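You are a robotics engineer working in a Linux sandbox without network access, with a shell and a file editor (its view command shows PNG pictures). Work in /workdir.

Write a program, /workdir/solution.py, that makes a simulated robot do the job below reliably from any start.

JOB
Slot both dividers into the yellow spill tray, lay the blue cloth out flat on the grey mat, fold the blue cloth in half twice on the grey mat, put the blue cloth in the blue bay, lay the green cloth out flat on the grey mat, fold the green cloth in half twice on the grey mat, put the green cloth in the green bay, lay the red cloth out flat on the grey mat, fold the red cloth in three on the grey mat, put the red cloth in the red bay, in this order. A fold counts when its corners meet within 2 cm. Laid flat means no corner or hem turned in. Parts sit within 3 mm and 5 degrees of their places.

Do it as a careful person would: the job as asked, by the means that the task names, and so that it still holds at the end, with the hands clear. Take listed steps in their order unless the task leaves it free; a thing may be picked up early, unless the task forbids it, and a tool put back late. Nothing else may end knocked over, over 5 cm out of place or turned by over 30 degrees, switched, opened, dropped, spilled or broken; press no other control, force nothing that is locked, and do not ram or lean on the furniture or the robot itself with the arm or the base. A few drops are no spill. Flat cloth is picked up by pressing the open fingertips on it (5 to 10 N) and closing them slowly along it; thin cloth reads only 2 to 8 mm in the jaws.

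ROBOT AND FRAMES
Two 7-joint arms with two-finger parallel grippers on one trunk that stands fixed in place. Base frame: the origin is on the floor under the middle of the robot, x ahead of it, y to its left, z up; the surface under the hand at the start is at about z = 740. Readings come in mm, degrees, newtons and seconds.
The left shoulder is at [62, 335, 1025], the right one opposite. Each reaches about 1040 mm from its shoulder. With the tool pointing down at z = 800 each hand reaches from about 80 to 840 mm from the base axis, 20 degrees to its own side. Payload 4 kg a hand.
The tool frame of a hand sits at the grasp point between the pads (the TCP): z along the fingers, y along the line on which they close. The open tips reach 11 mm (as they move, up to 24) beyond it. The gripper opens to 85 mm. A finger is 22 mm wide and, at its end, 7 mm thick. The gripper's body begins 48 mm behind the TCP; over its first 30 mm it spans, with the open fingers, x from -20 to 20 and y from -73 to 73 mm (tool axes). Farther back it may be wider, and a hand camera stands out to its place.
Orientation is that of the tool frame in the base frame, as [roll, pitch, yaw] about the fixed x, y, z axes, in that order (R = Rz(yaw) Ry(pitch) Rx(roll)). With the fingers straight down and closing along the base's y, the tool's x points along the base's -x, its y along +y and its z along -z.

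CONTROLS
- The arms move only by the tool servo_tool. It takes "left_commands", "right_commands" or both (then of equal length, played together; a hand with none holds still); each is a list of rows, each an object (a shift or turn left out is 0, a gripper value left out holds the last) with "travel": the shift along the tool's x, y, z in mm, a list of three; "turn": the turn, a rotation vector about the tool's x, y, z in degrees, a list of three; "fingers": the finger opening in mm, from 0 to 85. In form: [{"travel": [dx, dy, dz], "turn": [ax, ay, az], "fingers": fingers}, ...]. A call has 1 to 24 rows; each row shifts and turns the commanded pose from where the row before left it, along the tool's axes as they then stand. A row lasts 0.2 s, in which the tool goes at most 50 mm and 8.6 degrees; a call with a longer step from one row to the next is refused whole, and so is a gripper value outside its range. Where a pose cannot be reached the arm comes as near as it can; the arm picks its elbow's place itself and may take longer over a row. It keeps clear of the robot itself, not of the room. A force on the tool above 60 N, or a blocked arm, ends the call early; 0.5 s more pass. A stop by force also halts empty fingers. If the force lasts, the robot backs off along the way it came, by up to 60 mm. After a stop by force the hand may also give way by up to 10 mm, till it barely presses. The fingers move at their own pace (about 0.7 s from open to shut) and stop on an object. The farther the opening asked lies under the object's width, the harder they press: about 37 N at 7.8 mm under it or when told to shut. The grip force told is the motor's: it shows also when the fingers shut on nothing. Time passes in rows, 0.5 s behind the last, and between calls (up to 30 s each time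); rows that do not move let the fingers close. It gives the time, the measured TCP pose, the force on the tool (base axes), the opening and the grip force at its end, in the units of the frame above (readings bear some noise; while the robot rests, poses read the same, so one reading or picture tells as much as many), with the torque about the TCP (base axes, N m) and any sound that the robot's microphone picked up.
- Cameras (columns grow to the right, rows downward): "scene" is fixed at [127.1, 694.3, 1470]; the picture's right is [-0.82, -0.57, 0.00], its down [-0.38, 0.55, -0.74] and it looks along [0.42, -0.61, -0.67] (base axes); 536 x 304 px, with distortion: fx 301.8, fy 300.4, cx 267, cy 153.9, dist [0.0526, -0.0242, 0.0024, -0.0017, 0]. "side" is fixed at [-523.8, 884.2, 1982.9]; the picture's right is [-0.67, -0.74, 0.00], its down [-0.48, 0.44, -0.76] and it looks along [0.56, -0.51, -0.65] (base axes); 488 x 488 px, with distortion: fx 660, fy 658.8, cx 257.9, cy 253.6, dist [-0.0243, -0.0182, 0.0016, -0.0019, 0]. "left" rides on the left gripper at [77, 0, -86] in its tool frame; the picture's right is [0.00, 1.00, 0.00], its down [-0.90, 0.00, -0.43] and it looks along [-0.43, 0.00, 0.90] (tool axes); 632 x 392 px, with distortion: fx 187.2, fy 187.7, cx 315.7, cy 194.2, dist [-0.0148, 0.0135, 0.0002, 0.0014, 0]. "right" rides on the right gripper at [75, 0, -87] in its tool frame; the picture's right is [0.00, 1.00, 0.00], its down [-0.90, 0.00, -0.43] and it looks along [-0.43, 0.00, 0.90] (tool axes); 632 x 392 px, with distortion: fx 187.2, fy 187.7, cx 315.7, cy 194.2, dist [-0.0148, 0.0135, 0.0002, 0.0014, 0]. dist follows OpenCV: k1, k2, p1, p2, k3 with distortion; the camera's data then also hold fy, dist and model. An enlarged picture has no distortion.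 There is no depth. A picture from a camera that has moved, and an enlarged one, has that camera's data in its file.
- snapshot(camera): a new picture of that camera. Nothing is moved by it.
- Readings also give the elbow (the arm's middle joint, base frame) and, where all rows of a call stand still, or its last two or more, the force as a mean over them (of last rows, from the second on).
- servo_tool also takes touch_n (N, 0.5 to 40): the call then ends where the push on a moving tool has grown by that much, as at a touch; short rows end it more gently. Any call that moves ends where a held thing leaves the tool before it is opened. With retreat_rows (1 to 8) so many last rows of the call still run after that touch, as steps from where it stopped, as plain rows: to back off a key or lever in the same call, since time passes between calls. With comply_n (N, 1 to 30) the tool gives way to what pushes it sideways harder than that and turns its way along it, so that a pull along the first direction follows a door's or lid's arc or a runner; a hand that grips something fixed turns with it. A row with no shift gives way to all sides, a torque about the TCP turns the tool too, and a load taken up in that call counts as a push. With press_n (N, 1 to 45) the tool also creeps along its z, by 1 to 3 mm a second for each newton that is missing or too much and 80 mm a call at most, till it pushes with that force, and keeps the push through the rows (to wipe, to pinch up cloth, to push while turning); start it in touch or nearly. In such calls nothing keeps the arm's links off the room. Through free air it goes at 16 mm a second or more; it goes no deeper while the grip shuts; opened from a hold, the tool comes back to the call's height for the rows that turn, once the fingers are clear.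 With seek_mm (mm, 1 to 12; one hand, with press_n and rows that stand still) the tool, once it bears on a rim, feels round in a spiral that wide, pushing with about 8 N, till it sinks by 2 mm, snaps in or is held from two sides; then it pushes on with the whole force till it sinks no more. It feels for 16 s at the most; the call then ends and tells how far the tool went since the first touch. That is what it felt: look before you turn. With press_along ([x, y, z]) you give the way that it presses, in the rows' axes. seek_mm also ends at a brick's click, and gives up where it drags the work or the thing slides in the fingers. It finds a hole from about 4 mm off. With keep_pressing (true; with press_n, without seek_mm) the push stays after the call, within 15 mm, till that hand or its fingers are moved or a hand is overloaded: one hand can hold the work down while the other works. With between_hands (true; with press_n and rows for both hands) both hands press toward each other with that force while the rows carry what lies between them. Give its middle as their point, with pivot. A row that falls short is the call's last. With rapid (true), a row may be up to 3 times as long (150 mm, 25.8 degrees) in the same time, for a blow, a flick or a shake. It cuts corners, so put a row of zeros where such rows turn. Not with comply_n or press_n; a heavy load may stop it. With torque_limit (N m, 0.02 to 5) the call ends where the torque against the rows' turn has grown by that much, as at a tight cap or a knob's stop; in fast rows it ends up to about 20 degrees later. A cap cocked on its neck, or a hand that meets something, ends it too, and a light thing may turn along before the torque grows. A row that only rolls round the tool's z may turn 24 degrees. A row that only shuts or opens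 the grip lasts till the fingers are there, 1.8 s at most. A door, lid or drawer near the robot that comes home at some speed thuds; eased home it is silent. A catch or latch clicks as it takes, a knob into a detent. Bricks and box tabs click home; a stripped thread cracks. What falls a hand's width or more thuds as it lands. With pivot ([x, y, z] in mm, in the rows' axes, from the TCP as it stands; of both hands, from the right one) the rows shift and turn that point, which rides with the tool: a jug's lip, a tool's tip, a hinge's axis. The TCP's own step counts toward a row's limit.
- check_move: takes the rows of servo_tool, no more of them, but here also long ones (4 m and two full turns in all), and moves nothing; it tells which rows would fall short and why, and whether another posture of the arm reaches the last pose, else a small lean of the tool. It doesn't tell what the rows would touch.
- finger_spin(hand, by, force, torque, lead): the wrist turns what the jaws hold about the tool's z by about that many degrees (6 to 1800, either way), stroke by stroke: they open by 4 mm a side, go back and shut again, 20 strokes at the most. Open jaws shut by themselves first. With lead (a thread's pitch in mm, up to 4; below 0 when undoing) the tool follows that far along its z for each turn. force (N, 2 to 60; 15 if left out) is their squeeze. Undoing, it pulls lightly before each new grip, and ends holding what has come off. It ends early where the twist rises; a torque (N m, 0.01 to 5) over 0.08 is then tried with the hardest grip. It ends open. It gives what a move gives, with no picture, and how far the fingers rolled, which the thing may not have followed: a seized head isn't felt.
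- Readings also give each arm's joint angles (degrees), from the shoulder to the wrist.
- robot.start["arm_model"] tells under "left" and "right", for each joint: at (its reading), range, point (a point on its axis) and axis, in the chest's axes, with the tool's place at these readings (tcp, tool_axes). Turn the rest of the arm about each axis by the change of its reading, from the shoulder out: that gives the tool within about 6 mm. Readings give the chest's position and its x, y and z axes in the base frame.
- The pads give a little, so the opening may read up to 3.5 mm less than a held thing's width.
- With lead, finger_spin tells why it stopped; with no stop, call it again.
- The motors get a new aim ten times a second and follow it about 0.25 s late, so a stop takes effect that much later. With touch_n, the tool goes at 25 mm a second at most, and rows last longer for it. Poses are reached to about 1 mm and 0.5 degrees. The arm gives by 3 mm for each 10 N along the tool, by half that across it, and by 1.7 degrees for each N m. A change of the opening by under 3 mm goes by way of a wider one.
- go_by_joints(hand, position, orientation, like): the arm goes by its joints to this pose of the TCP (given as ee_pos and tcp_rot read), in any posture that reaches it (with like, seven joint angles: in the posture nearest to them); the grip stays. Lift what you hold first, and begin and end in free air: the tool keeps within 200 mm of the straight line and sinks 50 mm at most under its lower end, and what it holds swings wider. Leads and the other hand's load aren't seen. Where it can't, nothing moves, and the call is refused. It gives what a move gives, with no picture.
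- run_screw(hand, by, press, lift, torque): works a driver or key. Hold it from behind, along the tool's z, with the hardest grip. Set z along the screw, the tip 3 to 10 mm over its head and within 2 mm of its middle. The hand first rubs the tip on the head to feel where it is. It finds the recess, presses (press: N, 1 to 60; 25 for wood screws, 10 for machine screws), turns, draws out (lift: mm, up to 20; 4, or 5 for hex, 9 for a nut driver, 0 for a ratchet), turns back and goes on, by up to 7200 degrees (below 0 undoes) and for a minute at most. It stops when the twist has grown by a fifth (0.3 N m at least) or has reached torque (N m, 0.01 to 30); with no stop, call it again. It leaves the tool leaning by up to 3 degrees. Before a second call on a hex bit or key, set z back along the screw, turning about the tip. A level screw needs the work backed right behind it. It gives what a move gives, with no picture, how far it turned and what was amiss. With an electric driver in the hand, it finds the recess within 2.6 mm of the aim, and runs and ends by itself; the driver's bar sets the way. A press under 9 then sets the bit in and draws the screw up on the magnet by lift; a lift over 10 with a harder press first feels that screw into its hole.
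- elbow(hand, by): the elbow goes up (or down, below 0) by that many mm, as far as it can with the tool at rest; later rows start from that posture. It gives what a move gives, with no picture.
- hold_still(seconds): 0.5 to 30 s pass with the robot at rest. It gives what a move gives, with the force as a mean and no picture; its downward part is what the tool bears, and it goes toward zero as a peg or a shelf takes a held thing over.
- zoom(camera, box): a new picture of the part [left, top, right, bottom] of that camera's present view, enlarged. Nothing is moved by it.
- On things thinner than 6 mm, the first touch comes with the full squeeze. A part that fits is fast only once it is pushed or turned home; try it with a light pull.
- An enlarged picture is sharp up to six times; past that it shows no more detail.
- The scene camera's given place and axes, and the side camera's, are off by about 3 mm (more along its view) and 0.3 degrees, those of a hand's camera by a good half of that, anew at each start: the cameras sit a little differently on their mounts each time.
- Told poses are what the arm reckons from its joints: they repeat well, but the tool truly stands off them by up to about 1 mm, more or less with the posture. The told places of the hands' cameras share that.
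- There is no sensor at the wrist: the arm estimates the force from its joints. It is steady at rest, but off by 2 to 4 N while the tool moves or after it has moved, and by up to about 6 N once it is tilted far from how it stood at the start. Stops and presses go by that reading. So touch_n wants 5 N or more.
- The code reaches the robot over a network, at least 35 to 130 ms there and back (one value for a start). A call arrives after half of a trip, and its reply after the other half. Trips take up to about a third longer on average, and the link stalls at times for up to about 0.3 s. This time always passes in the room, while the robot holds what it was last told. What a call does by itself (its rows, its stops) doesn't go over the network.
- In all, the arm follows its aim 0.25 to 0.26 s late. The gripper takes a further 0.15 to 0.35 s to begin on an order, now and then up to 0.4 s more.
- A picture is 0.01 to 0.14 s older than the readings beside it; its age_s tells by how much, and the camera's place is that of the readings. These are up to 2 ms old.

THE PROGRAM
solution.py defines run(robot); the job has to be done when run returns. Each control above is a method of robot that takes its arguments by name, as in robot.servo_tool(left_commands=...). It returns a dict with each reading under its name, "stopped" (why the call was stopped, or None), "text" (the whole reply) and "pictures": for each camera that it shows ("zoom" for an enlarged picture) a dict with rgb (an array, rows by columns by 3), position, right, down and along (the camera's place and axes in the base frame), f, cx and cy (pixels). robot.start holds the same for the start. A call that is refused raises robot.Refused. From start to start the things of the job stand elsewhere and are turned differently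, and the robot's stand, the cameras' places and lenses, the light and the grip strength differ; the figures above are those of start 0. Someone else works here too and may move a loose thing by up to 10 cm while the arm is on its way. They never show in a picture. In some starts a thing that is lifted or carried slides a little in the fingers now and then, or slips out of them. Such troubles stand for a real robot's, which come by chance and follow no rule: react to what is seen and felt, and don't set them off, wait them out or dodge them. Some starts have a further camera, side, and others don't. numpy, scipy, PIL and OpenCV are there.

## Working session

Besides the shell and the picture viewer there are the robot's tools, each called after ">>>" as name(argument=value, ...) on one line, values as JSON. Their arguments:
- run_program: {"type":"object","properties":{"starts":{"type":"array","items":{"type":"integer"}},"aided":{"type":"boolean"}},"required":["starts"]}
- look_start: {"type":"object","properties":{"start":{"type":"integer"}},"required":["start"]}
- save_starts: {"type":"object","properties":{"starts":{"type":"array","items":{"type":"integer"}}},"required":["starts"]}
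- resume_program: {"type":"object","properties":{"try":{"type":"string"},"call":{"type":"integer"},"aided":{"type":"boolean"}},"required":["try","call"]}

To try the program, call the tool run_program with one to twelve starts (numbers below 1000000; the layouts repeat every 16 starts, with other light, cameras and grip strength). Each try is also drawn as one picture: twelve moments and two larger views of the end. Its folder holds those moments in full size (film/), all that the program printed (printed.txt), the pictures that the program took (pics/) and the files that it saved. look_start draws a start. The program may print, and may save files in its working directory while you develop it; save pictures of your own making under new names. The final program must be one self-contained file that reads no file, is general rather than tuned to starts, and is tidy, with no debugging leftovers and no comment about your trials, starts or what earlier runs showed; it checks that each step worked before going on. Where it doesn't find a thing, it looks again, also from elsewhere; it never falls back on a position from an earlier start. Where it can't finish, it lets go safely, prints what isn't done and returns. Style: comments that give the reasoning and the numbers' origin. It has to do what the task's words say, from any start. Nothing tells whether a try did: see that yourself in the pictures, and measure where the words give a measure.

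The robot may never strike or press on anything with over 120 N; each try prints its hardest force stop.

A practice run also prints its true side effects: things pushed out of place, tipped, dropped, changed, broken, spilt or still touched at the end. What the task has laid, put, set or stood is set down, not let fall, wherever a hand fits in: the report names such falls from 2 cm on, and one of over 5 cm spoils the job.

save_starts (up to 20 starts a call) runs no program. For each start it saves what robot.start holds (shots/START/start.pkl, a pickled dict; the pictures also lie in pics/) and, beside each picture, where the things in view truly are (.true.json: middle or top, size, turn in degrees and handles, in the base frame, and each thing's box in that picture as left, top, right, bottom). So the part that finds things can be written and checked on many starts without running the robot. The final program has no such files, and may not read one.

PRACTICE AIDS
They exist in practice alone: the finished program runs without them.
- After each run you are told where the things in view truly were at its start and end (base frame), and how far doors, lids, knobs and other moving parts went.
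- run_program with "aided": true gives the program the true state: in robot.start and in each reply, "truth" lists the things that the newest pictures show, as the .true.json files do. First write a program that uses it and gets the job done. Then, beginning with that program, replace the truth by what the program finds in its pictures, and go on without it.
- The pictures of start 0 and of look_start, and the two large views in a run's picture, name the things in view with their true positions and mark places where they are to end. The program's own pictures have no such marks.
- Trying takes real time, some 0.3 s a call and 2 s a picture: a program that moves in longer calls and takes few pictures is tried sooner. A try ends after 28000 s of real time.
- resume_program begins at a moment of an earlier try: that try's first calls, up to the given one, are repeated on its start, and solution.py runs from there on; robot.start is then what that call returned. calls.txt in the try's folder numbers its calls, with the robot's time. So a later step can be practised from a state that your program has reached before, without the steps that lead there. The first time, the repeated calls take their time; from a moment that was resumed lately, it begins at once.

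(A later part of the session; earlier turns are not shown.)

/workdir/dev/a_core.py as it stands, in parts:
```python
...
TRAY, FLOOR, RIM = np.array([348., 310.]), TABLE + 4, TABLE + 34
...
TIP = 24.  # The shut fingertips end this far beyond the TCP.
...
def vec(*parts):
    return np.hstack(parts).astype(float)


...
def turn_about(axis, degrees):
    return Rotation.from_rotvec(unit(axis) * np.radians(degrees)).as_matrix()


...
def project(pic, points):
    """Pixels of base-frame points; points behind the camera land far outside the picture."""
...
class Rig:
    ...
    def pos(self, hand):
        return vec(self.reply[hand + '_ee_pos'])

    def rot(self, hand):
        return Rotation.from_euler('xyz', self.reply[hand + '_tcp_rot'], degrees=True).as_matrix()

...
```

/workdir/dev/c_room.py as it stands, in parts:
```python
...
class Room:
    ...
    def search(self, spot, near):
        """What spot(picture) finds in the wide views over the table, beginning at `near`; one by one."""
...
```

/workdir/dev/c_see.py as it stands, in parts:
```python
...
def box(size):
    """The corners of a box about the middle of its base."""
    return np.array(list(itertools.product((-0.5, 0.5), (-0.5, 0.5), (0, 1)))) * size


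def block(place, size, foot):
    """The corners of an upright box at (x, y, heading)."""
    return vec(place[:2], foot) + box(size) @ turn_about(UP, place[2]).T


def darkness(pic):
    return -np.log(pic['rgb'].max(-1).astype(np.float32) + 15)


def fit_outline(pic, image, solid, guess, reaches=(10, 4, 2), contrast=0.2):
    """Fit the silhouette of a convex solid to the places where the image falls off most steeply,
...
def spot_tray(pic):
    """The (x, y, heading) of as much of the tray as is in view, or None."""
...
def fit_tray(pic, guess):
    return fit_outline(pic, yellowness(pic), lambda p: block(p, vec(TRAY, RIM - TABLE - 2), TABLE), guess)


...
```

>>> run_program(starts=[0,1,2,5,9,13], aided=true)

```text
start 0: the program ran to its end; ended at 266 s after 125 calls; force stops 0; side effects: divider long is still touched; picture: runs/030_start0/film.png
truly, at the start (base frame, mm): long divider middle [787.0, -132.0, 760.0], turned -90.0 degrees; short divider middle [673.0, -217.0, 765.0], turned -84.0 degrees; blue cloth middle [387.0, 435.0, 757.0], its own corners [[378.0, 500.0, 741.0], [314.0, 404.0, 743.0], [398.0, 325.0, 743.0], [471.0, 517.0, 741.0]], 36% lying open; grey mat top [425.0, 60.0, 741.0], turned -90.0 degrees; blue bay top [369.0, -222.0, 744.0], turned -90.0 degrees; green cloth middle [704.0, 400.0, 755.0], its own corners [[713.0, 438.0, 741.0], [775.0, 392.0, 741.0], [700.0, 462.0, 773.0], [620.0, 463.0, 741.0]], 26% lying open; green bay top [540.0, -222.0, 744.0], turned -90.0 degrees; red cloth middle [686.0, 115.0, 758.0], its own corners [[669.0, 129.0, 741.0], [765.0, 20.0, 742.0], [666.0, 57.0, 781.0], [664.0, 231.0, 742.0]], 27% lying open; red bay top [455.0, -374.0, 744.0], turned -90.0 degrees; spill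 tray middle [455.0, -290.0, 757.0], turned -90.0 degrees; divider stand middle [694.0, -214.0, 748.0], turned -84.0 degrees
truly, at the end (base frame, mm): long divider middle [450.0, -321.0, 924.0], turned -180.0 degrees; short divider middle [673.0, -217.0, 765.0], turned -84.0 degrees; blue cloth middle [387.0, 435.0, 757.0], its own corners [[378.0, 500.0, 741.0], [314.0, 404.0, 743.0], [398.0, 325.0, 743.0], [471.0, 517.0, 741.0]], 36% lying open; grey mat top [425.0, 60.0, 741.0], turned -90.0 degrees; blue bay top [372.0, -226.0, 744.0], turned -91.0 degrees; green cloth middle [704.0, 400.0, 755.0], its own corners [[713.0, 438.0, 741.0], [775.0, 392.0, 741.0], [700.0, 462.0, 773.0], [620.0, 463.0, 741.0]], 26% lying open; green bay top [543.0, -230.0, 744.0], turned -91.0 degrees; red cloth middle [686.0, 115.0, 758.0], its own corners [[669.0, 129.0, 741.0], [765.0, 20.0, 742.0], [666.0, 57.0, 781.0], [664.0, 231.0, 742.0]], 27% lying open; red bay top [454.0, -380.0, 744.0], turned -91.0 degrees; spill tray middle [456.0, -296.0, 757.0], turned -91.0 degrees; divider stand middle [694.0, -214.0, 748.0], turned -84.0 degrees
the long divider is not to be seen

start 1: the program ran to its end; ended at 116 s after 60 calls; force stops 0; side effects: divider long is still touched; picture: runs/030_start1/film.png
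truly, at the start (base frame, mm): long divider middle [771.0, -281.0, 765.0], turned -108.0 degrees; short divider middle [729.0, -267.0, 765.0], turned -108.0 degrees; blue cloth middle [445.0, 393.0, 754.0], its own corners [[407.0, 454.0, 741.0], [381.0, 362.0, 741.0], [520.0, 265.0, 746.0], [518.0, 496.0, 741.0]], 48% lying open; grey mat top [475.0, 10.0, 741.0], turned -90.0 degrees; blue bay top [419.0, -272.0, 744.0], turned -90.0 degrees; green cloth middle [697.0, 333.0, 754.0], its own corners [[696.0, 364.0, 741.0], [770.0, 334.0, 741.0], [719.0, 409.0, 769.0], [597.0, 367.0, 741.0]], 27% lying open; green bay top [590.0, -272.0, 744.0], turned -90.0 degrees; red cloth middle [757.0, 106.0, 757.0], its own corners [[735.0, 132.0, 741.0], [772.0, -6.0, 742.0], [715.0, 162.0, 759.0], [721.0, 220.0, 741.0]], 23% lying open; red bay top [505.0, -424.0, 744.0], turned -90.0 degrees; spill tray middle [505.0, -340.0, 757.0], turned -90.0 degrees; divider stand middle [750.0, -274.0, 748.0], turned -108.0 degrees
truly, at the end (base frame, mm): long divider middle [646.0, -302.0, 1022.0], turned 91.0 degrees; short divider middle [729.0, -267.0, 765.0], turned -108.0 degrees; blue cloth middle [445.0, 393.0, 754.0], its own corners [[407.0, 454.0, 741.0], [381.0, 362.0, 741.0], [520.0, 265.0, 746.0], [518.0, 496.0, 741.0]], 48% lying open; grey mat top [475.0, 10.0, 741.0], turned -90.0 degrees; blue bay top [419.0, -272.0, 744.0], turned -90.0 degrees; green cloth middle [697.0, 333.0, 754.0], its own corners [[696.0, 364.0, 741.0], [770.0, 334.0, 741.0], [719.0, 409.0, 769.0], [597.0, 367.0, 741.0]], 27% lying open; green bay top [590.0, -272.0, 744.0], turned -90.0 degrees; red cloth middle [757.0, 106.0, 757.0], its own corners [[735.0, 132.0, 741.0], [772.0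, -6.0, 742.0], [715.0, 162.0, 759.0], [721.0, 220.0, 741.0]], 23% lying open; red bay top [505.0, -424.0, 744.0], turned -90.0 degrees; divider stand middle [750.0, -274.0, 748.0], turned -108.0 degrees; spill tray middle [505.0, -340.0, 757.0], turned -90.0 degrees
the tray is not to be seen

start 2: the program ran to its end; ended at 215 s after 105 calls; force stops 0; side effects: none; picture: runs/030_start2/film.png
truly, at the start (base frame, mm): long divider middle [758.0, -299.0, 765.0], turned -95.0 degrees; short divider middle [714.0, -295.0, 765.0], turned -95.0 degrees; blue cloth middle [423.0, 335.0, 757.0], its own corners [[426.0, 369.0, 742.0], [373.0, 296.0, 741.0], [430.0, 255.0, 741.0], [505.0, 408.0, 742.0]], 26% lying open; grey mat top [475.0, -40.0, 741.0], turned -90.0 degrees; blue bay top [419.0, -322.0, 744.0], turned -90.0 degrees; green cloth middle [791.0, 272.0, 755.0], its own corners [[807.0, 308.0, 741.0], [870.0, 258.0, 741.0], [794.0, 340.0, 770.0], [675.0, 303.0, 741.0]], 26% lying open; green bay top [590.0, -322.0, 744.0], turned -90.0 degrees; red cloth middle [712.0, 9.0, 757.0], its own corners [[698.0, 31.0, 741.0], [723.0, -98.0, 742.0], [687.0, 24.0, 774.0], [672.0, 127.0, 741.0]], 25% lying open; red bay top [505.0, -474.0, 744.0], turned -90.0 degrees; spill tray middle [505.0, -390.0, 757.0], turned -90.0 degrees; divider stand middle [736.0, -297.0, 748.0], turned -95.0 degrees
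truly, at the end (base frame, mm): long divider middle [510.0, -408.0, 764.0], turned -180.0 degrees; short divider middle [510.0, -324.0, 764.0], turned 90.0 degrees; blue cloth middle [423.0, 335.0, 757.0], its own corners [[426.0, 369.0, 742.0], [373.0, 296.0, 741.0], [430.0, 255.0, 741.0], [505.0, 408.0, 742.0]], 26% lying open; grey mat top [475.0, -40.0, 741.0], turned -90.0 degrees; blue bay top [424.0, -324.0, 744.0], turned -90.0 degrees; green cloth middle [791.0, 272.0, 755.0], its own corners [[807.0, 308.0, 741.0], [870.0, 258.0, 741.0], [794.0, 340.0, 770.0], [675.0, 303.0, 741.0]], 26% lying open; green bay top [595.0, -324.0, 744.0], turned -90.0 degrees; red cloth middle [712.0, 9.0, 757.0], its own corners [[698.0, 31.0, 741.0], [723.0, -98.0, 742.0], [687.0, 24.0, 774.0], [672.0, 127.0, 741.0]], 25% lying open; red bay top [510.0, -476.0, 744.0], turned -90.0 degrees; spill tray middle [510.0, -392.0, 757.0], turned -90.0 degrees; divider stand middle [736.0, -298.0, 748.0], turned -95.0 degrees

start 5: the program ran to its end; ended at 133 s after 63 calls; force stops 0; side effects: none; picture: runs/030_start5/film.png
truly, at the start (base frame, mm): long divider middle [889.0, -279.0, 760.0], turned -86.0 degrees; short divider middle [727.0, -247.0, 765.0], turned -96.0 degrees; blue cloth middle [448.0, 350.0, 755.0], its own corners [[412.0, 415.0, 741.0], [390.0, 321.0, 747.0], [525.0, 230.0, 744.0], [513.0, 457.0, 741.0]], 46% lying open; grey mat top [475.0, 10.0, 741.0], turned -90.0 degrees; blue bay top [419.0, -272.0, 744.0], turned -90.0 degrees; green cloth middle [686.0, 363.0, 754.0], its own corners [[691.0, 402.0, 741.0], [774.0, 373.0, 755.0], [682.0, 422.0, 763.0], [573.0, 361.0, 741.0]], 29% lying open; green bay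 top [590.0, -272.0, 744.0], turned -90.0 degrees; red cloth middle [800.0, 99.0, 760.0], its own corners [[771.0, 132.0, 741.0], [794.0, -2.0, 742.0], [762.0, 104.0, 780.0], [789.0, 221.0, 741.0]], 26% lying open; red bay top [505.0, -424.0, 744.0], turned -90.0 degrees; spill tray middle [505.0, -340.0, 757.0], turned -90.0 degrees
truly, at the end (base frame, mm): long divider middle [506.0, -356.0, 764.0], turned -180.0 degrees; short divider middle [506.0, -271.0, 764.0], turned 90.0 degrees; blue cloth middle [448.0, 350.0, 755.0], its own corners [[412.0, 415.0, 741.0], [390.0, 321.0, 747.0], [525.0, 230.0, 744.0], [513.0, 457.0, 741.0]], 46% lying open; grey mat top [475.0, 10.0, 741.0], turned -90.0 degrees; blue bay top [420.0, -272.0, 744.0], turned -90.0 degrees; green cloth middle [686.0, 363.0, 754.0], its own corners [[691.0, 402.0, 741.0], [774.0, 373.0, 755.0], [682.0, 422.0, 763.0], [573.0, 361.0, 741.0]], 29% lying open; green bay top [591.0, -272.0, 744.0], turned -90.0 degrees; red cloth middle [800.0, 99.0, 760.0], its own corners [[771.0, 132.0, 741.0], [794.0, -2.0, 742.0], [762.0, 104.0, 780.0], [789.0, 221.0, 741.0]], 26% lying open; red bay top [505.0, -424.0, 744.0], turned -90.0 degrees; spill tray middle [505.0, -340.0, 757.0], turned -90.0 degrees; divider stand middle [750.0, -249.0, 748.0], turned -96.0 degrees

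start 9: the program ran to its end; ended at 68 s after 33 calls; force stops 0; side effects: none; picture: runs/030_start9/film.png
truly, at the start (base frame, mm): long divider middle [811.0, -153.0, 760.0], turned -128.0 degrees; short divider middle [691.0, -164.0, 765.0], turned -94.0 degrees; blue cloth middle [404.0, 391.0, 756.0], its own corners [[366.0, 468.0, 741.0], [356.0, 356.0, 741.0], [481.0, 275.0, 745.0], [495.0, 463.0, 741.0]], 41% lying open; grey mat top [425.0, 110.0, 741.0], turned -90.0 degrees; blue bay top [369.0, -172.0, 744.0], turned -90.0 degrees; green cloth middle [737.0, 438.0, 753.0], its own corners [[755.0, 484.0, 741.0], [806.0, 422.0, 742.0], [733.0, 502.0, 758.0], [650.0, 500.0, 741.0]], 25% lying open; green bay top [540.0, -172.0, 744.0], turned -90.0 degrees; red cloth middle [704.0, 178.0, 758.0], its own corners [[666.0, 199.0, 741.0], [727.0, 85.0, 742.0], [679.0, 218.0, 764.0], [662.0, 293.0, 741.0]], 24% lying open; red bay top [455.0, -324.0, 744.0], turned -90.0 degrees; spill tray middle [455.0, -240.0, 757.0], turned -90.0 degrees; divider stand middle [713.0, -166.0, 748.0], turned -94.0 degrees
truly, at the end (base frame, mm): long divider middle [811.0, -153.0, 760.0], turned -128.0 degrees; short divider middle [691.0, -164.0, 765.0], turned -94.0 degrees; blue cloth middle [404.0, 391.0, 756.0], its own corners [[366.0, 468.0, 741.0], [356.0, 356.0, 741.0], [481.0, 275.0, 745.0], [495.0, 463.0, 741.0]], 41% lying open; grey mat top [425.0, 110.0, 741.0], turned -90.0 degrees; blue bay top [369.0, -172.0, 744.0], turned -90.0 degrees; green cloth middle [737.0, 438.0, 753.0], its own corners [[755.0, 484.0, 741.0], [806.0, 422.0, 742.0], [733.0, 502.0, 758.0], [650.0, 500.0, 741.0]], 25% lying open; green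 bay top [540.0, -172.0, 744.0], turned -90.0 degrees; red cloth middle [704.0, 178.0, 758.0], its own corners [[666.0, 199.0, 741.0], [727.0, 85.0, 742.0], [679.0, 218.0, 764.0], [662.0, 293.0, 741.0]], 24% lying open; red bay top [455.0, -324.0, 744.0], turned -90.0 degrees; spill tray middle [455.0, -240.0, 757.0], turned -90.0 degrees; divider stand middle [713.0, -166.0, 748.0], turned -94.0 degrees
the tray is not to be seen

start 13: the program ran to its end; ended at 160 s after 78 calls; force stops 0; side effects: none; picture: runs/030_start13/film.png
truly, at the start (base frame, mm): long divider middle [894.0, -230.0, 760.0], turned 89.0 degrees; short divider middle [686.0, -235.0, 765.0], turned -113.0 degrees; blue cloth middle [393.0, 311.0, 756.0], its own corners [[359.0, 351.0, 743.0], [333.0, 284.0, 741.0], [480.0, 248.0, 744.0], [460.0, 418.0, 741.0]], 31% lying open; grey mat top [425.0, 10.0, 741.0], turned -90.0 degrees; blue bay top [369.0, -272.0, 744.0], turned -90.0 degrees; green cloth middle [736.0, 292.0, 756.0], its own corners [[735.0, 324.0, 741.0], [806.0, 317.0, 743.0], [755.0, 356.0, 768.0], [624.0, 296.0, 741.0]], 25% lying open; green bay top [540.0, -272.0, 744.0], turned -90.0 degrees; red cloth middle [708.0, 29.0, 758.0], its own corners [[696.0, 62.0, 741.0], [712.0, -80.0, 742.0], [679.0, 67.0, 753.0], [659.0, 135.0, 741.0]], 24% lying open; red bay top [455.0, -424.0, 744.0], turned -90.0 degrees; spill tray middle [455.0, -340.0, 757.0], turned -90.0 degrees; divider stand middle [706.0, -244.0, 748.0], turned -113.0 degrees
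truly, at the end (base frame, mm): long divider middle [455.0, -357.0, 764.0], turned 0.0 degrees; short divider middle [686.0, -235.0, 765.0], turned -113.0 degrees; blue cloth middle [393.0, 311.0, 756.0], its own corners [[359.0, 351.0, 743.0], [333.0, 284.0, 741.0], [480.0, 248.0, 744.0], [460.0, 418.0, 741.0]], 31% lying open; grey mat top [425.0, 10.0, 741.0], turned -90.0 degrees; blue bay top [369.0, -272.0, 744.0], turned -90.0 degrees; green cloth middle [736.0, 292.0, 756.0], its own corners [[735.0, 324.0, 741.0], [806.0, 317.0, 743.0], [755.0, 356.0, 768.0], [624.0, 296.0, 741.0]], 25% lying open; green bay top [540.0, -272.0, 744.0], turned -90.0 degrees; red cloth middle [708.0, 29.0, 758.0], its own corners [[696.0, 62.0, 741.0], [712.0, -80.0, 742.0], [679.0, 67.0, 753.0], [659.0, 135.0, 741.0]], 24% lying open; red bay top [455.0, -424.0, 744.0], turned -90.0 degrees; spill tray middle [455.0, -340.0, 757.0], turned -90.0 degrees; divider stand middle [706.0, -244.0, 748.0], turned -113.0 degrees
the tray is not to be seen
```

```bash
cd /workdir; for d in runs/030_*; do echo == $d; grep -E "DIV|!!" $d/log.txt | grep -v 'as much as was asked' | sed -E 's/q=\[[^]]*\]//g; s/ +/ /g; s/DIV //; s/array//g' | cut -c1-170; done
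```

```text
== runs/030_start0
 34 tray err [ 0.2 -0.9 0.1]
 43 mat err [ 4.6 -0.9] {'blue': ([-84.9, 67.2]), 'green': ([84.9, 67.5]), 'red': ([ -0.2, -83.5])}
 57 locate err [ 1.1 -1. 0.5] [ 787. -132. 760. -90. 0.]
 62 there True [ 787. -132. 760. -90. 0.]
 80 take True [ 456. -307. 811. -180. 4.]
 88 gauge True hand [-36.2 0. 33.7] pitch 4.0 err [ 3.7 -0.8 6.6] tilt 4.0
 105 insert 0 False rel [ 0. 0. 46.] yaw 0 tilt 4 tray [ 455. -290. -90.]
 190 tray err [ 0.4 -1.1 0.1]
 202 gauge True hand [-39.4 0. 34.3] pitch 9.1 err [ 4.2 -0.4 6.7] tilt 8.0
 216 insert 0 False rel [-2. 1. 45.] yaw 0 tilt 4 tray [ 455. -291. -90.]
 236 tray err [ 0.5 -0.4 -0. ]
 252 gauge True hand [-38.5 -0. 35.1] pitch 11.7 err [ 1.2 -0.9 6.2] tilt 11.0
 268 insert 1.5 False rel [-5. 1. 41.] yaw 0 tilt 7 tray [ 455. -291. -90.]
 285 tray err [ 0.9 -0.5 -0. ]
 301 gauge True hand [-30.9 0. 40.5] pitch 14.4 err [-8.7 -1.2 5. ] tilt 13.0
 320 insert -1.5 False rel [ 7. 2. 48.] yaw 1 tilt 5 tray [ 456. -294. -91.]
 347 tray err [ 0.4 -0.4 0.3]
 363 gauge True hand [-41.2 -0. 38.9] pitch 12.9 err [ 2.4 -0.7 7.7] tilt 12.0
 383 insert 3 False rel [-4. 3. 39.] yaw 0 tilt 5 tray [ 456. -294. -91.]
 402 tray err [ 0.8 -0.8 0.2]
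 415 gauge True hand [-32.9 -0. 46.6] pitch 12.3 err [-7.3 -0.6 5.4] tilt 11.0
 432 insert -3 False rel [ 8. -2. 41.] yaw 0 tilt 6 tray [ 456. -296. -91.]
 454 tray err [ 0.8 -0.4 -0.2]
 535 TROUBLE the long divider is not to be seen
== runs/030_start1
 30 tray err [ 0.7 -0. 0.1]
 39 mat err [2.5 4.8] {'blue': ([-84.9, 67.1]), 'green': ([84.7, 67.6]), 'red': ([ -0.1, -82.9])}
 54 locate err [1.2 0.4 0. ] [ 771. -281. 765. -108. 0.]
 60 there True [ 771. -281. 765. -108. 0.]
 73 take True [ 506. -357. 822. -180. 0.]
 83 gauge True hand [-25.1 0. 29.7] pitch 0.0 err [-5.7 0.6 1.9] tilt 0.0
 101 insert 0 False rel [ 8. 0. 60.] yaw 0 tilt 5 tray [ 505. -340. -90.]
 212 TROUBLE the tray is not to be seen
== runs/030_start13
 61 tray err [-0.6 -1.4 -0.1]
 70 mat err [-0.6 -1.5] {'blue': ([-84.7, 67.2]), 'green': ([84.6, 66.7]), 'red': ([ -0.1, -83.2])}
 84 locate err [ 1.8 1.8 -0.1] [ 894. -230. 760. 89. 0.]
 89 there True [ 894. -230. 760. 89. 0.]
 110 take True [ 452. -359. 818. 0. 1.]
 119 gauge True hand [-29.3 0. 34.9] pitch -0.6 err [ 1.3 -0. 0.2] tilt 1.0
 140 insert 0 True rel [ 0. -1. 0.] yaw 0 tilt 0 tray [ 455. -340. -90.]
 149 home True -0.5 rel [ 0. -1. 0.] yaw 0 tilt 0 tray [ 455. -340. -90.]
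 241 TROUBLE the tray is not to be seen
== runs/030_start2
 32 tray err [ 2.2 -0.9 -0.3]
 44 mat err [ 1.1 -1.1] {'blue': ([-85.3, 66.8]), 'green': ([84.1, 67.5]), 'red': ([ -0.2, -82.8])}
 58 locate err [ 0.6 -1.3 0.2] [ 758. -299. 765. -95. 0.]
 64 there True [ 758. -299. 765. -95. 0.]
 73 take False [ 758. -299. 765. -95. 0.]
 84 locate err [ 0.7 -0.9 0.2] [ 758. -299. 765. -95. 0.]
 88 there True [ 758. -299. 765. -95. 0.]
 97 take False [ 758. -299. 765. -95. 0.]
 109 locate err [ 1.1 -1. 0.4] [ 758. -299. 765. -95. 0.]
 114 there True [ 758. -299. 765. -95. 0.]
 124 take False [ 758. -299. 765. -95. 0.]
 137 locate err [ 1.2 -0.8 0.4] [ 758. -299. 765. -95. 0.]
 142 there True [ 758. -299. 765. -95. 0.]
 158 take True [ 506. -406. 820. 180. 0.]
 168 gauge True hand [-28.9 0. 30.8] pitch 0.2 err [-0.6 -0.7 1.9] tilt 0.0
 185 insert 0 True rel [1. 0. 0.] yaw 0 tilt 0 tray [ 509. -390. -90.]
 190 home True 0.4 rel [1. 0. 0.] yaw 0 tilt 0 tray [ 509. -390. -90.]
 203 tray err [ 2.3 -1.2 -0.1]
 203 seen (([ 516.2, -407.8, -0.1]), np.True_)
 213 locate err [ 0.9 -2.1 0.4] [ 714. -296. 765. -95. 0.]
 218 there True [ 714. -296. 765. -95. 0.]
 231 take True [ 512. -406. 822. -180. 0.]
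 240 gauge True hand [ 1. 0. 28.9] pitch 0.0 err [-2.4 0.2 2.9] tilt 0.0
 264 insert 0 False rel [ 2. -4.5 59. ] yaw 0 tilt 14 tray [ 509. -390. -90.]
 289 tray err [ 2.5 -1.3 -0.1]
 304 gauge True hand [ 4.6 0. 26.8] pitch -14.0 err [ 2.6 -0.7 2.4] tilt 13.0
 333 insert 0 True rel [ 0. -0.5 0. ] yaw 0 tilt 0 tray [ 510. -392. -90.]
 343 home True 0.2 rel [ 0. -0.5 0. ] yaw 0 tilt 0 tray [ 510. -392. -90.]
 365 tray err [ 1.9 -1.4 -0.1]
 365 seen (([ 512.1, -326.4, -89.8]), np.True_)
 365 DONE
== runs/030_start5
 33 tray err [1.2 0.6 0.1]
 42 mat err [0.7 2.4] {'blue': ([-85.3, 67.3]), 'green': ([85. , 67.5]), 'red': ([ -0.1, -83.5])}
 54 locate err [ 2.4 1.1 -0.2] [ 889. -279. 760. -86. 0.]
 59 there True [ 889. -279. 760. -86. 0.]
 79 take True [ 506. -355. 813. -180. 1.]
 88 gauge True hand [-33.4 -0. 37.9] pitch 1.0 err [1.9 0.3 0.3] tilt 1.0
 107 insert 0 True rel [1. 0. 0.] yaw 0 tilt 0 tray [ 505. -340. -90.]
 115 home True 0.1 rel [1. 0. 0.] yaw 0 tilt 0 tray [ 505. -340. -90.]
 129 tray err [1.7 0.2 0.1]
 129 seen (([ 501.4, -357.2, 0.5]), np.True_)
 143 locate err [3. 0.4 0.2] [ 727. -247. 765. -96. 0.]
 148 there True [ 727. -247. 765. -96. 0.]
 163 take True [ 507. -356. 819. 180. 1.]
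 171 gauge True hand [-3.1 -0. 32.7] pitch -0.1 err [3.1 0.4 0.6] tilt 0.0
 190 insert 0 True rel [1. 0.5 0. ] yaw 0 tilt 0 tray [ 505. -340. -90.]
 198 home True -0.2 rel [1. 0.5 0. ] yaw 0 tilt 0 tray [ 505. -340. -90.]
 215 tray err [1.7 0.2 0.2]
 215 seen (([ 507.1, -278.3, -89.6]), np.True_)
 215 DONE
== runs/030_start9
 96 TROUBLE the tray is not to be seen
```

```bash
cd /workdir && cat > dev/vis.py <<'EOF'
import pickle,time,json,glob,sys,re
for f in ('a_core','b_cloth_see','c_see'): exec(open('/workdir/dev/%s.py'%f).read())
np.set_printoptions(precision=2,suppress=True,linewidth=200)
def draw(im,pic,C,col,k=1):
    uv=project(pic,C); h=cv2.convexHull(uv.astype(np.float32),returnPoints=False)[:,0]
    for i,j in zip(h,np.roll(h,-1)):
        q=project(pic,np.linspace(C[i],C[j],20)); cv2.polylines(im,[np.round(((q+.5)*k-.5)*16).astype(np.int32)],False,col,1,cv2.LINE_AA,4)
def load(pat,tag=''):
    for f in sorted(glob.glob('/workdir/runs/'+pat+'/p*.pkl')):
        D=pickle.load(open(f,'rb'))
        if re.search(tag,D['tag']): D['T']={t['name']:t for t in D['truth'] or []}; D['f']='/'.join(re.findall(r'\d+',f)[1:]); yield D
def tile(ims,cols,w=632,out='/tmp/m.png'):
    ims=[cv2.resize(i,(w,w*392//632),interpolation=cv2.INTER_AREA) for i in ims]
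    while len(ims)%cols: ims.append(ims[0]*0)
    cv2.imwrite(out,np.vstack([np.hstack(ims[k:k+cols]) for k in range(0,len(ims),cols)]))
EOF
cat > /tmp/t6.py <<'EOF'
exec(open('/workdir/dev/vis.py').read())
ims=[]
for s,tag in ((9,'survey'),(1,'insert'),(13,'insert')):
    n=0
    for D in load('030_start%d'%s,tag):
        pic=D['pic']
        if pic.get('dist') is not None or 'spill tray' not in D['T']: continue
        c=vec(D['T']['spill tray']['centre'][:2],0); g=spot_tray(pic); p,sh=fit_tray(pic,c if g is None else g)
        n+=1
        if n<3:
            print(D['f'],None if g is None else g-c,p-c,sh); im=pic['rgb'][...,::-1].copy(); draw(im,pic,block(p,vec(TRAY,32),740),(255,0,0)); ims.append(im)
tile(ims,3)
EOF
python3 /tmp/t6.py; grep -A9 -m1 'OP take' runs/030_start2/log.txt | sed -E 's/q=\[[^]]*\]//g; s/ +/ /g' | cut -c1-190
```

```text
9/006 [-4.  0.  0.] [-4.12 -1.63 -0.07] 0.5
9/010 [-4.  0.  0.] [-4.15 -1.64 -0.05] 0.5
1/030 [1. 0. 0.] [ 0.49 -1.8   0.14] 0.695
1/034 [ 1. -1.  0.] [ 0.6  -1.52  0.15] 0.695
13/047 [ 1. -2.  0.] [ 0.92 -4.92 -0.15] 0.57
13/051 [ 1. -2.  0.] [ 0.7  -5.04 -0.13] 0.715
 58 OP take
 63 #17 t=43.0 L p=[419.1 300. 960.2] F=[-0.1 1.6 1.4] gap=85.3 R p=[ 756.2 -329.8 841.5] F=[0. 0.6 1.3] gap=22.4 
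 64 #18 snapshot right take
 64 DIV there True [ 758. -299. 765. -95. 0.]
 67 #19 t=46.2 {'touch_n': 10} R p=[ 756.2 -330.1 776.6] F=[-0.8 0. -0.4] gap=22.4 
 69 #20 t=47.4 R p=[ 756. -330.3 777.7] F=[-0.4 -0.5 0.1] gap=14.0 
 71 #21 t=48.5 R p=[ 755.9 -330.3 777.6] F=[-0.4 -0.1 -0.7] gap=21.6 
 73 #22 t=49.5 R p=[ 756.3 -328.8 842.3] F=[-0.6 -0.1 -0.3] gap=21.6 
 73 DIV take False [ 758. -299. 765. -95. 0.]
 73 OP locate long divider
```

View /tmp/m.png

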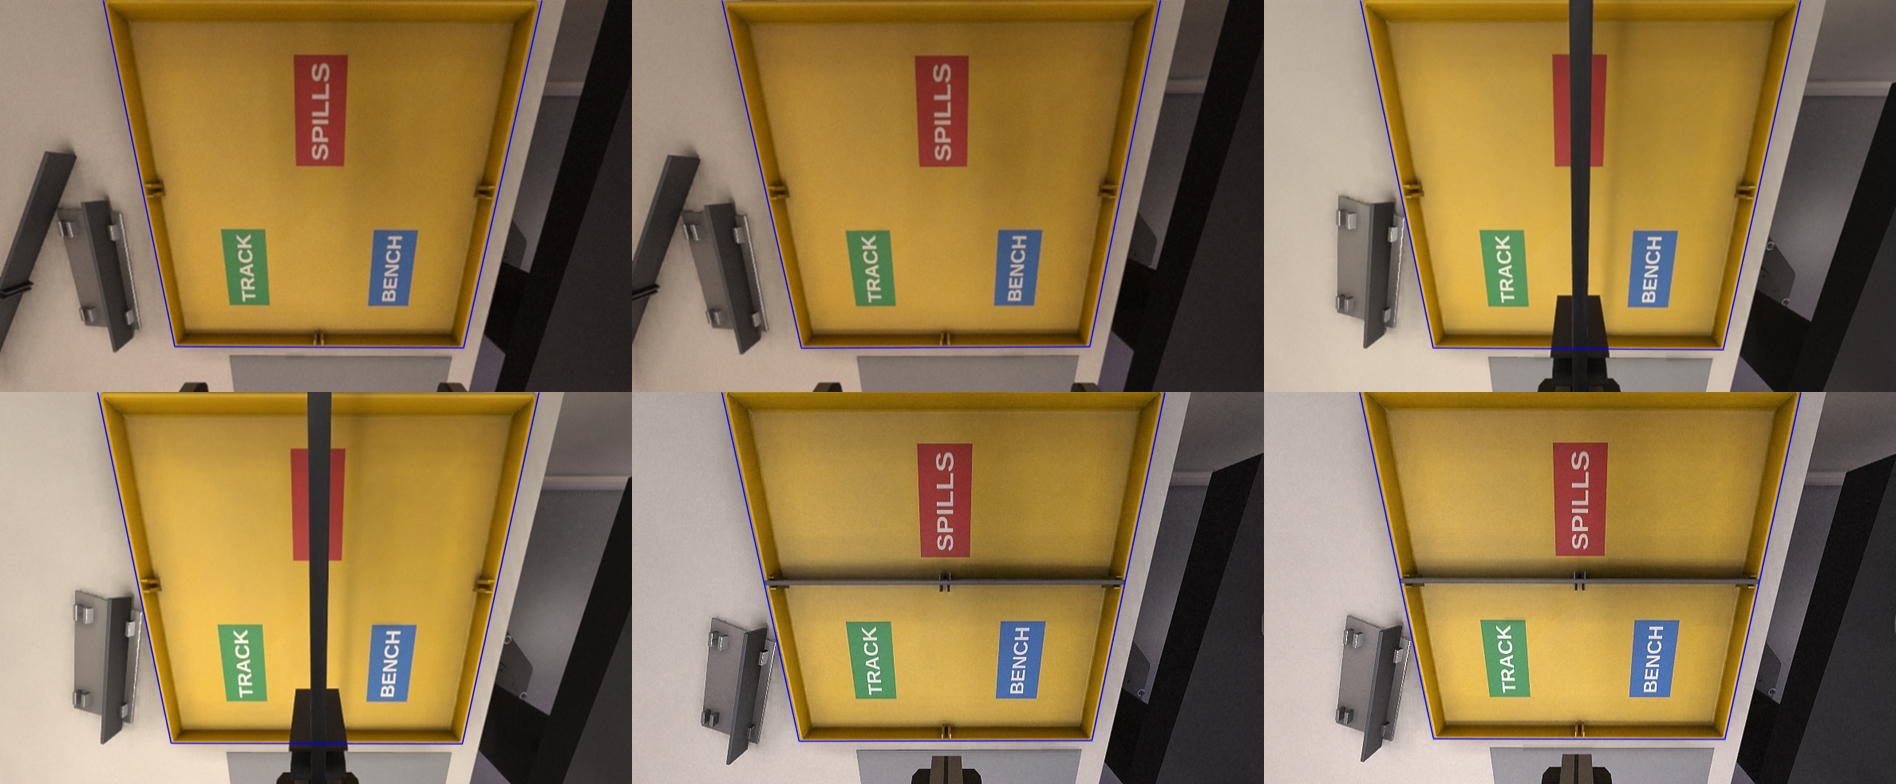

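```bash
cd /workdir && cat > /tmp/t7.py <<'EOF'
exec(open('/workdir/dev/vis.py').read())
ims=[]
for D in load('030_start*','gauge'):
    pic=D['pic']; r=D['reply']; pos=vec(r['right_ee_pos']); rot=Rotation.from_euler('xyz',r['right_tcp_rot'],degrees=True).as_matrix()
    name='long divider' if abs(pos[0]-D['T']['spill tray']['centre'][0])>15 else 'short divider'
    d=D['T'][name]; L=338 if name[0]=='l' else 163; hold=30 if L>200 else 0
    up=rot@np.diag([1.,-1,-1])
    def corners(p): return pos+up@vec(p[0],0,p[1])+box(vec(L,4,40))@(up@turn_about([0,1,0],p[2])).T
    guesses = [vec(hold + s, -TIP - 11, tip) for s, tip in itertools.product((0, -14, 14), (0, -5, 5, -11, 11))]
    fit, share = max((fit_outline(pic, darkness(pic), corners, guess, contrast=0.15) for guess in guesses), key=lambda f: f[1])
    c=vec(D['T']['spill tray']['centre'][:2],D['T']['spill tray']['yaw']+90); t,sh=fit_tray(pic,c)
    print(D['f'],corners(fit).mean(0)-d['centre'],round(share,2),'tray',t-c,round(sh,2))
    im=pic['rgb'][...,::-1].copy(); draw(im,pic,corners(fit),(0,0,255)); draw(im,pic,block(t,vec(TRAY,32),740),(255,0,0)); ims.append(im)
tile([ims[k] for k in (0,3,6,7,9,12)],3)
EOF
python3 /tmp/t7.py
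```

```text
0/025 [ 1.42 -0.78  6.57] 0.84 tray [-3.37 -7.39 -0.11] 0.41
0/056 [ 2.19 -0.54  5.25] 0.92 tray [-3.76 -7.12 -0.2 ] 0.42
0/068 [ 1.6  -0.9   5.48] 0.93 tray [-3.44 -6.59 -0.28] 0.43
0/079 [ 1.5  -1.19  5.52] 0.92 tray [ 5.27 -6.92 -0.31] 0.47
0/091 [ 2.42 -0.85  6.59] 0.88 tray [-3.13 -7.25  0.25] 0.42
0/102 [ 1.3  -0.68  5.67] 0.88 tray [-3.78 -7.36  0.07] 0.4
1/024 [-4.89  0.57  1.67] 0.84 tray [ 1.51 -6.8  -0.12] 0.37
13/036 [ 0.64 -0.13  0.27] 0.87 tray [-1.05 -4.76  0.17] 0.57
2/054 [-0.9  -0.59  2.14] 0.87 tray [-2.93 -6.75 -0.26] 0.38
2/078 [-0.79  0.18  1.96] 0.92 tray [-3.48 -7.07 -0.11] 0.44
2/091 [-0.43 -0.7   1.86] 0.93 tray [-3.43 -4.98 -0.01] 0.42
5/025 [1.61 0.25 0.06] 0.89 tray [-1.37 -2.42  0.12] 0.59
5/049 [0.48 0.34 0.7 ] 0.93 tray [-1.08 -2.47  0.24] 0.53
```

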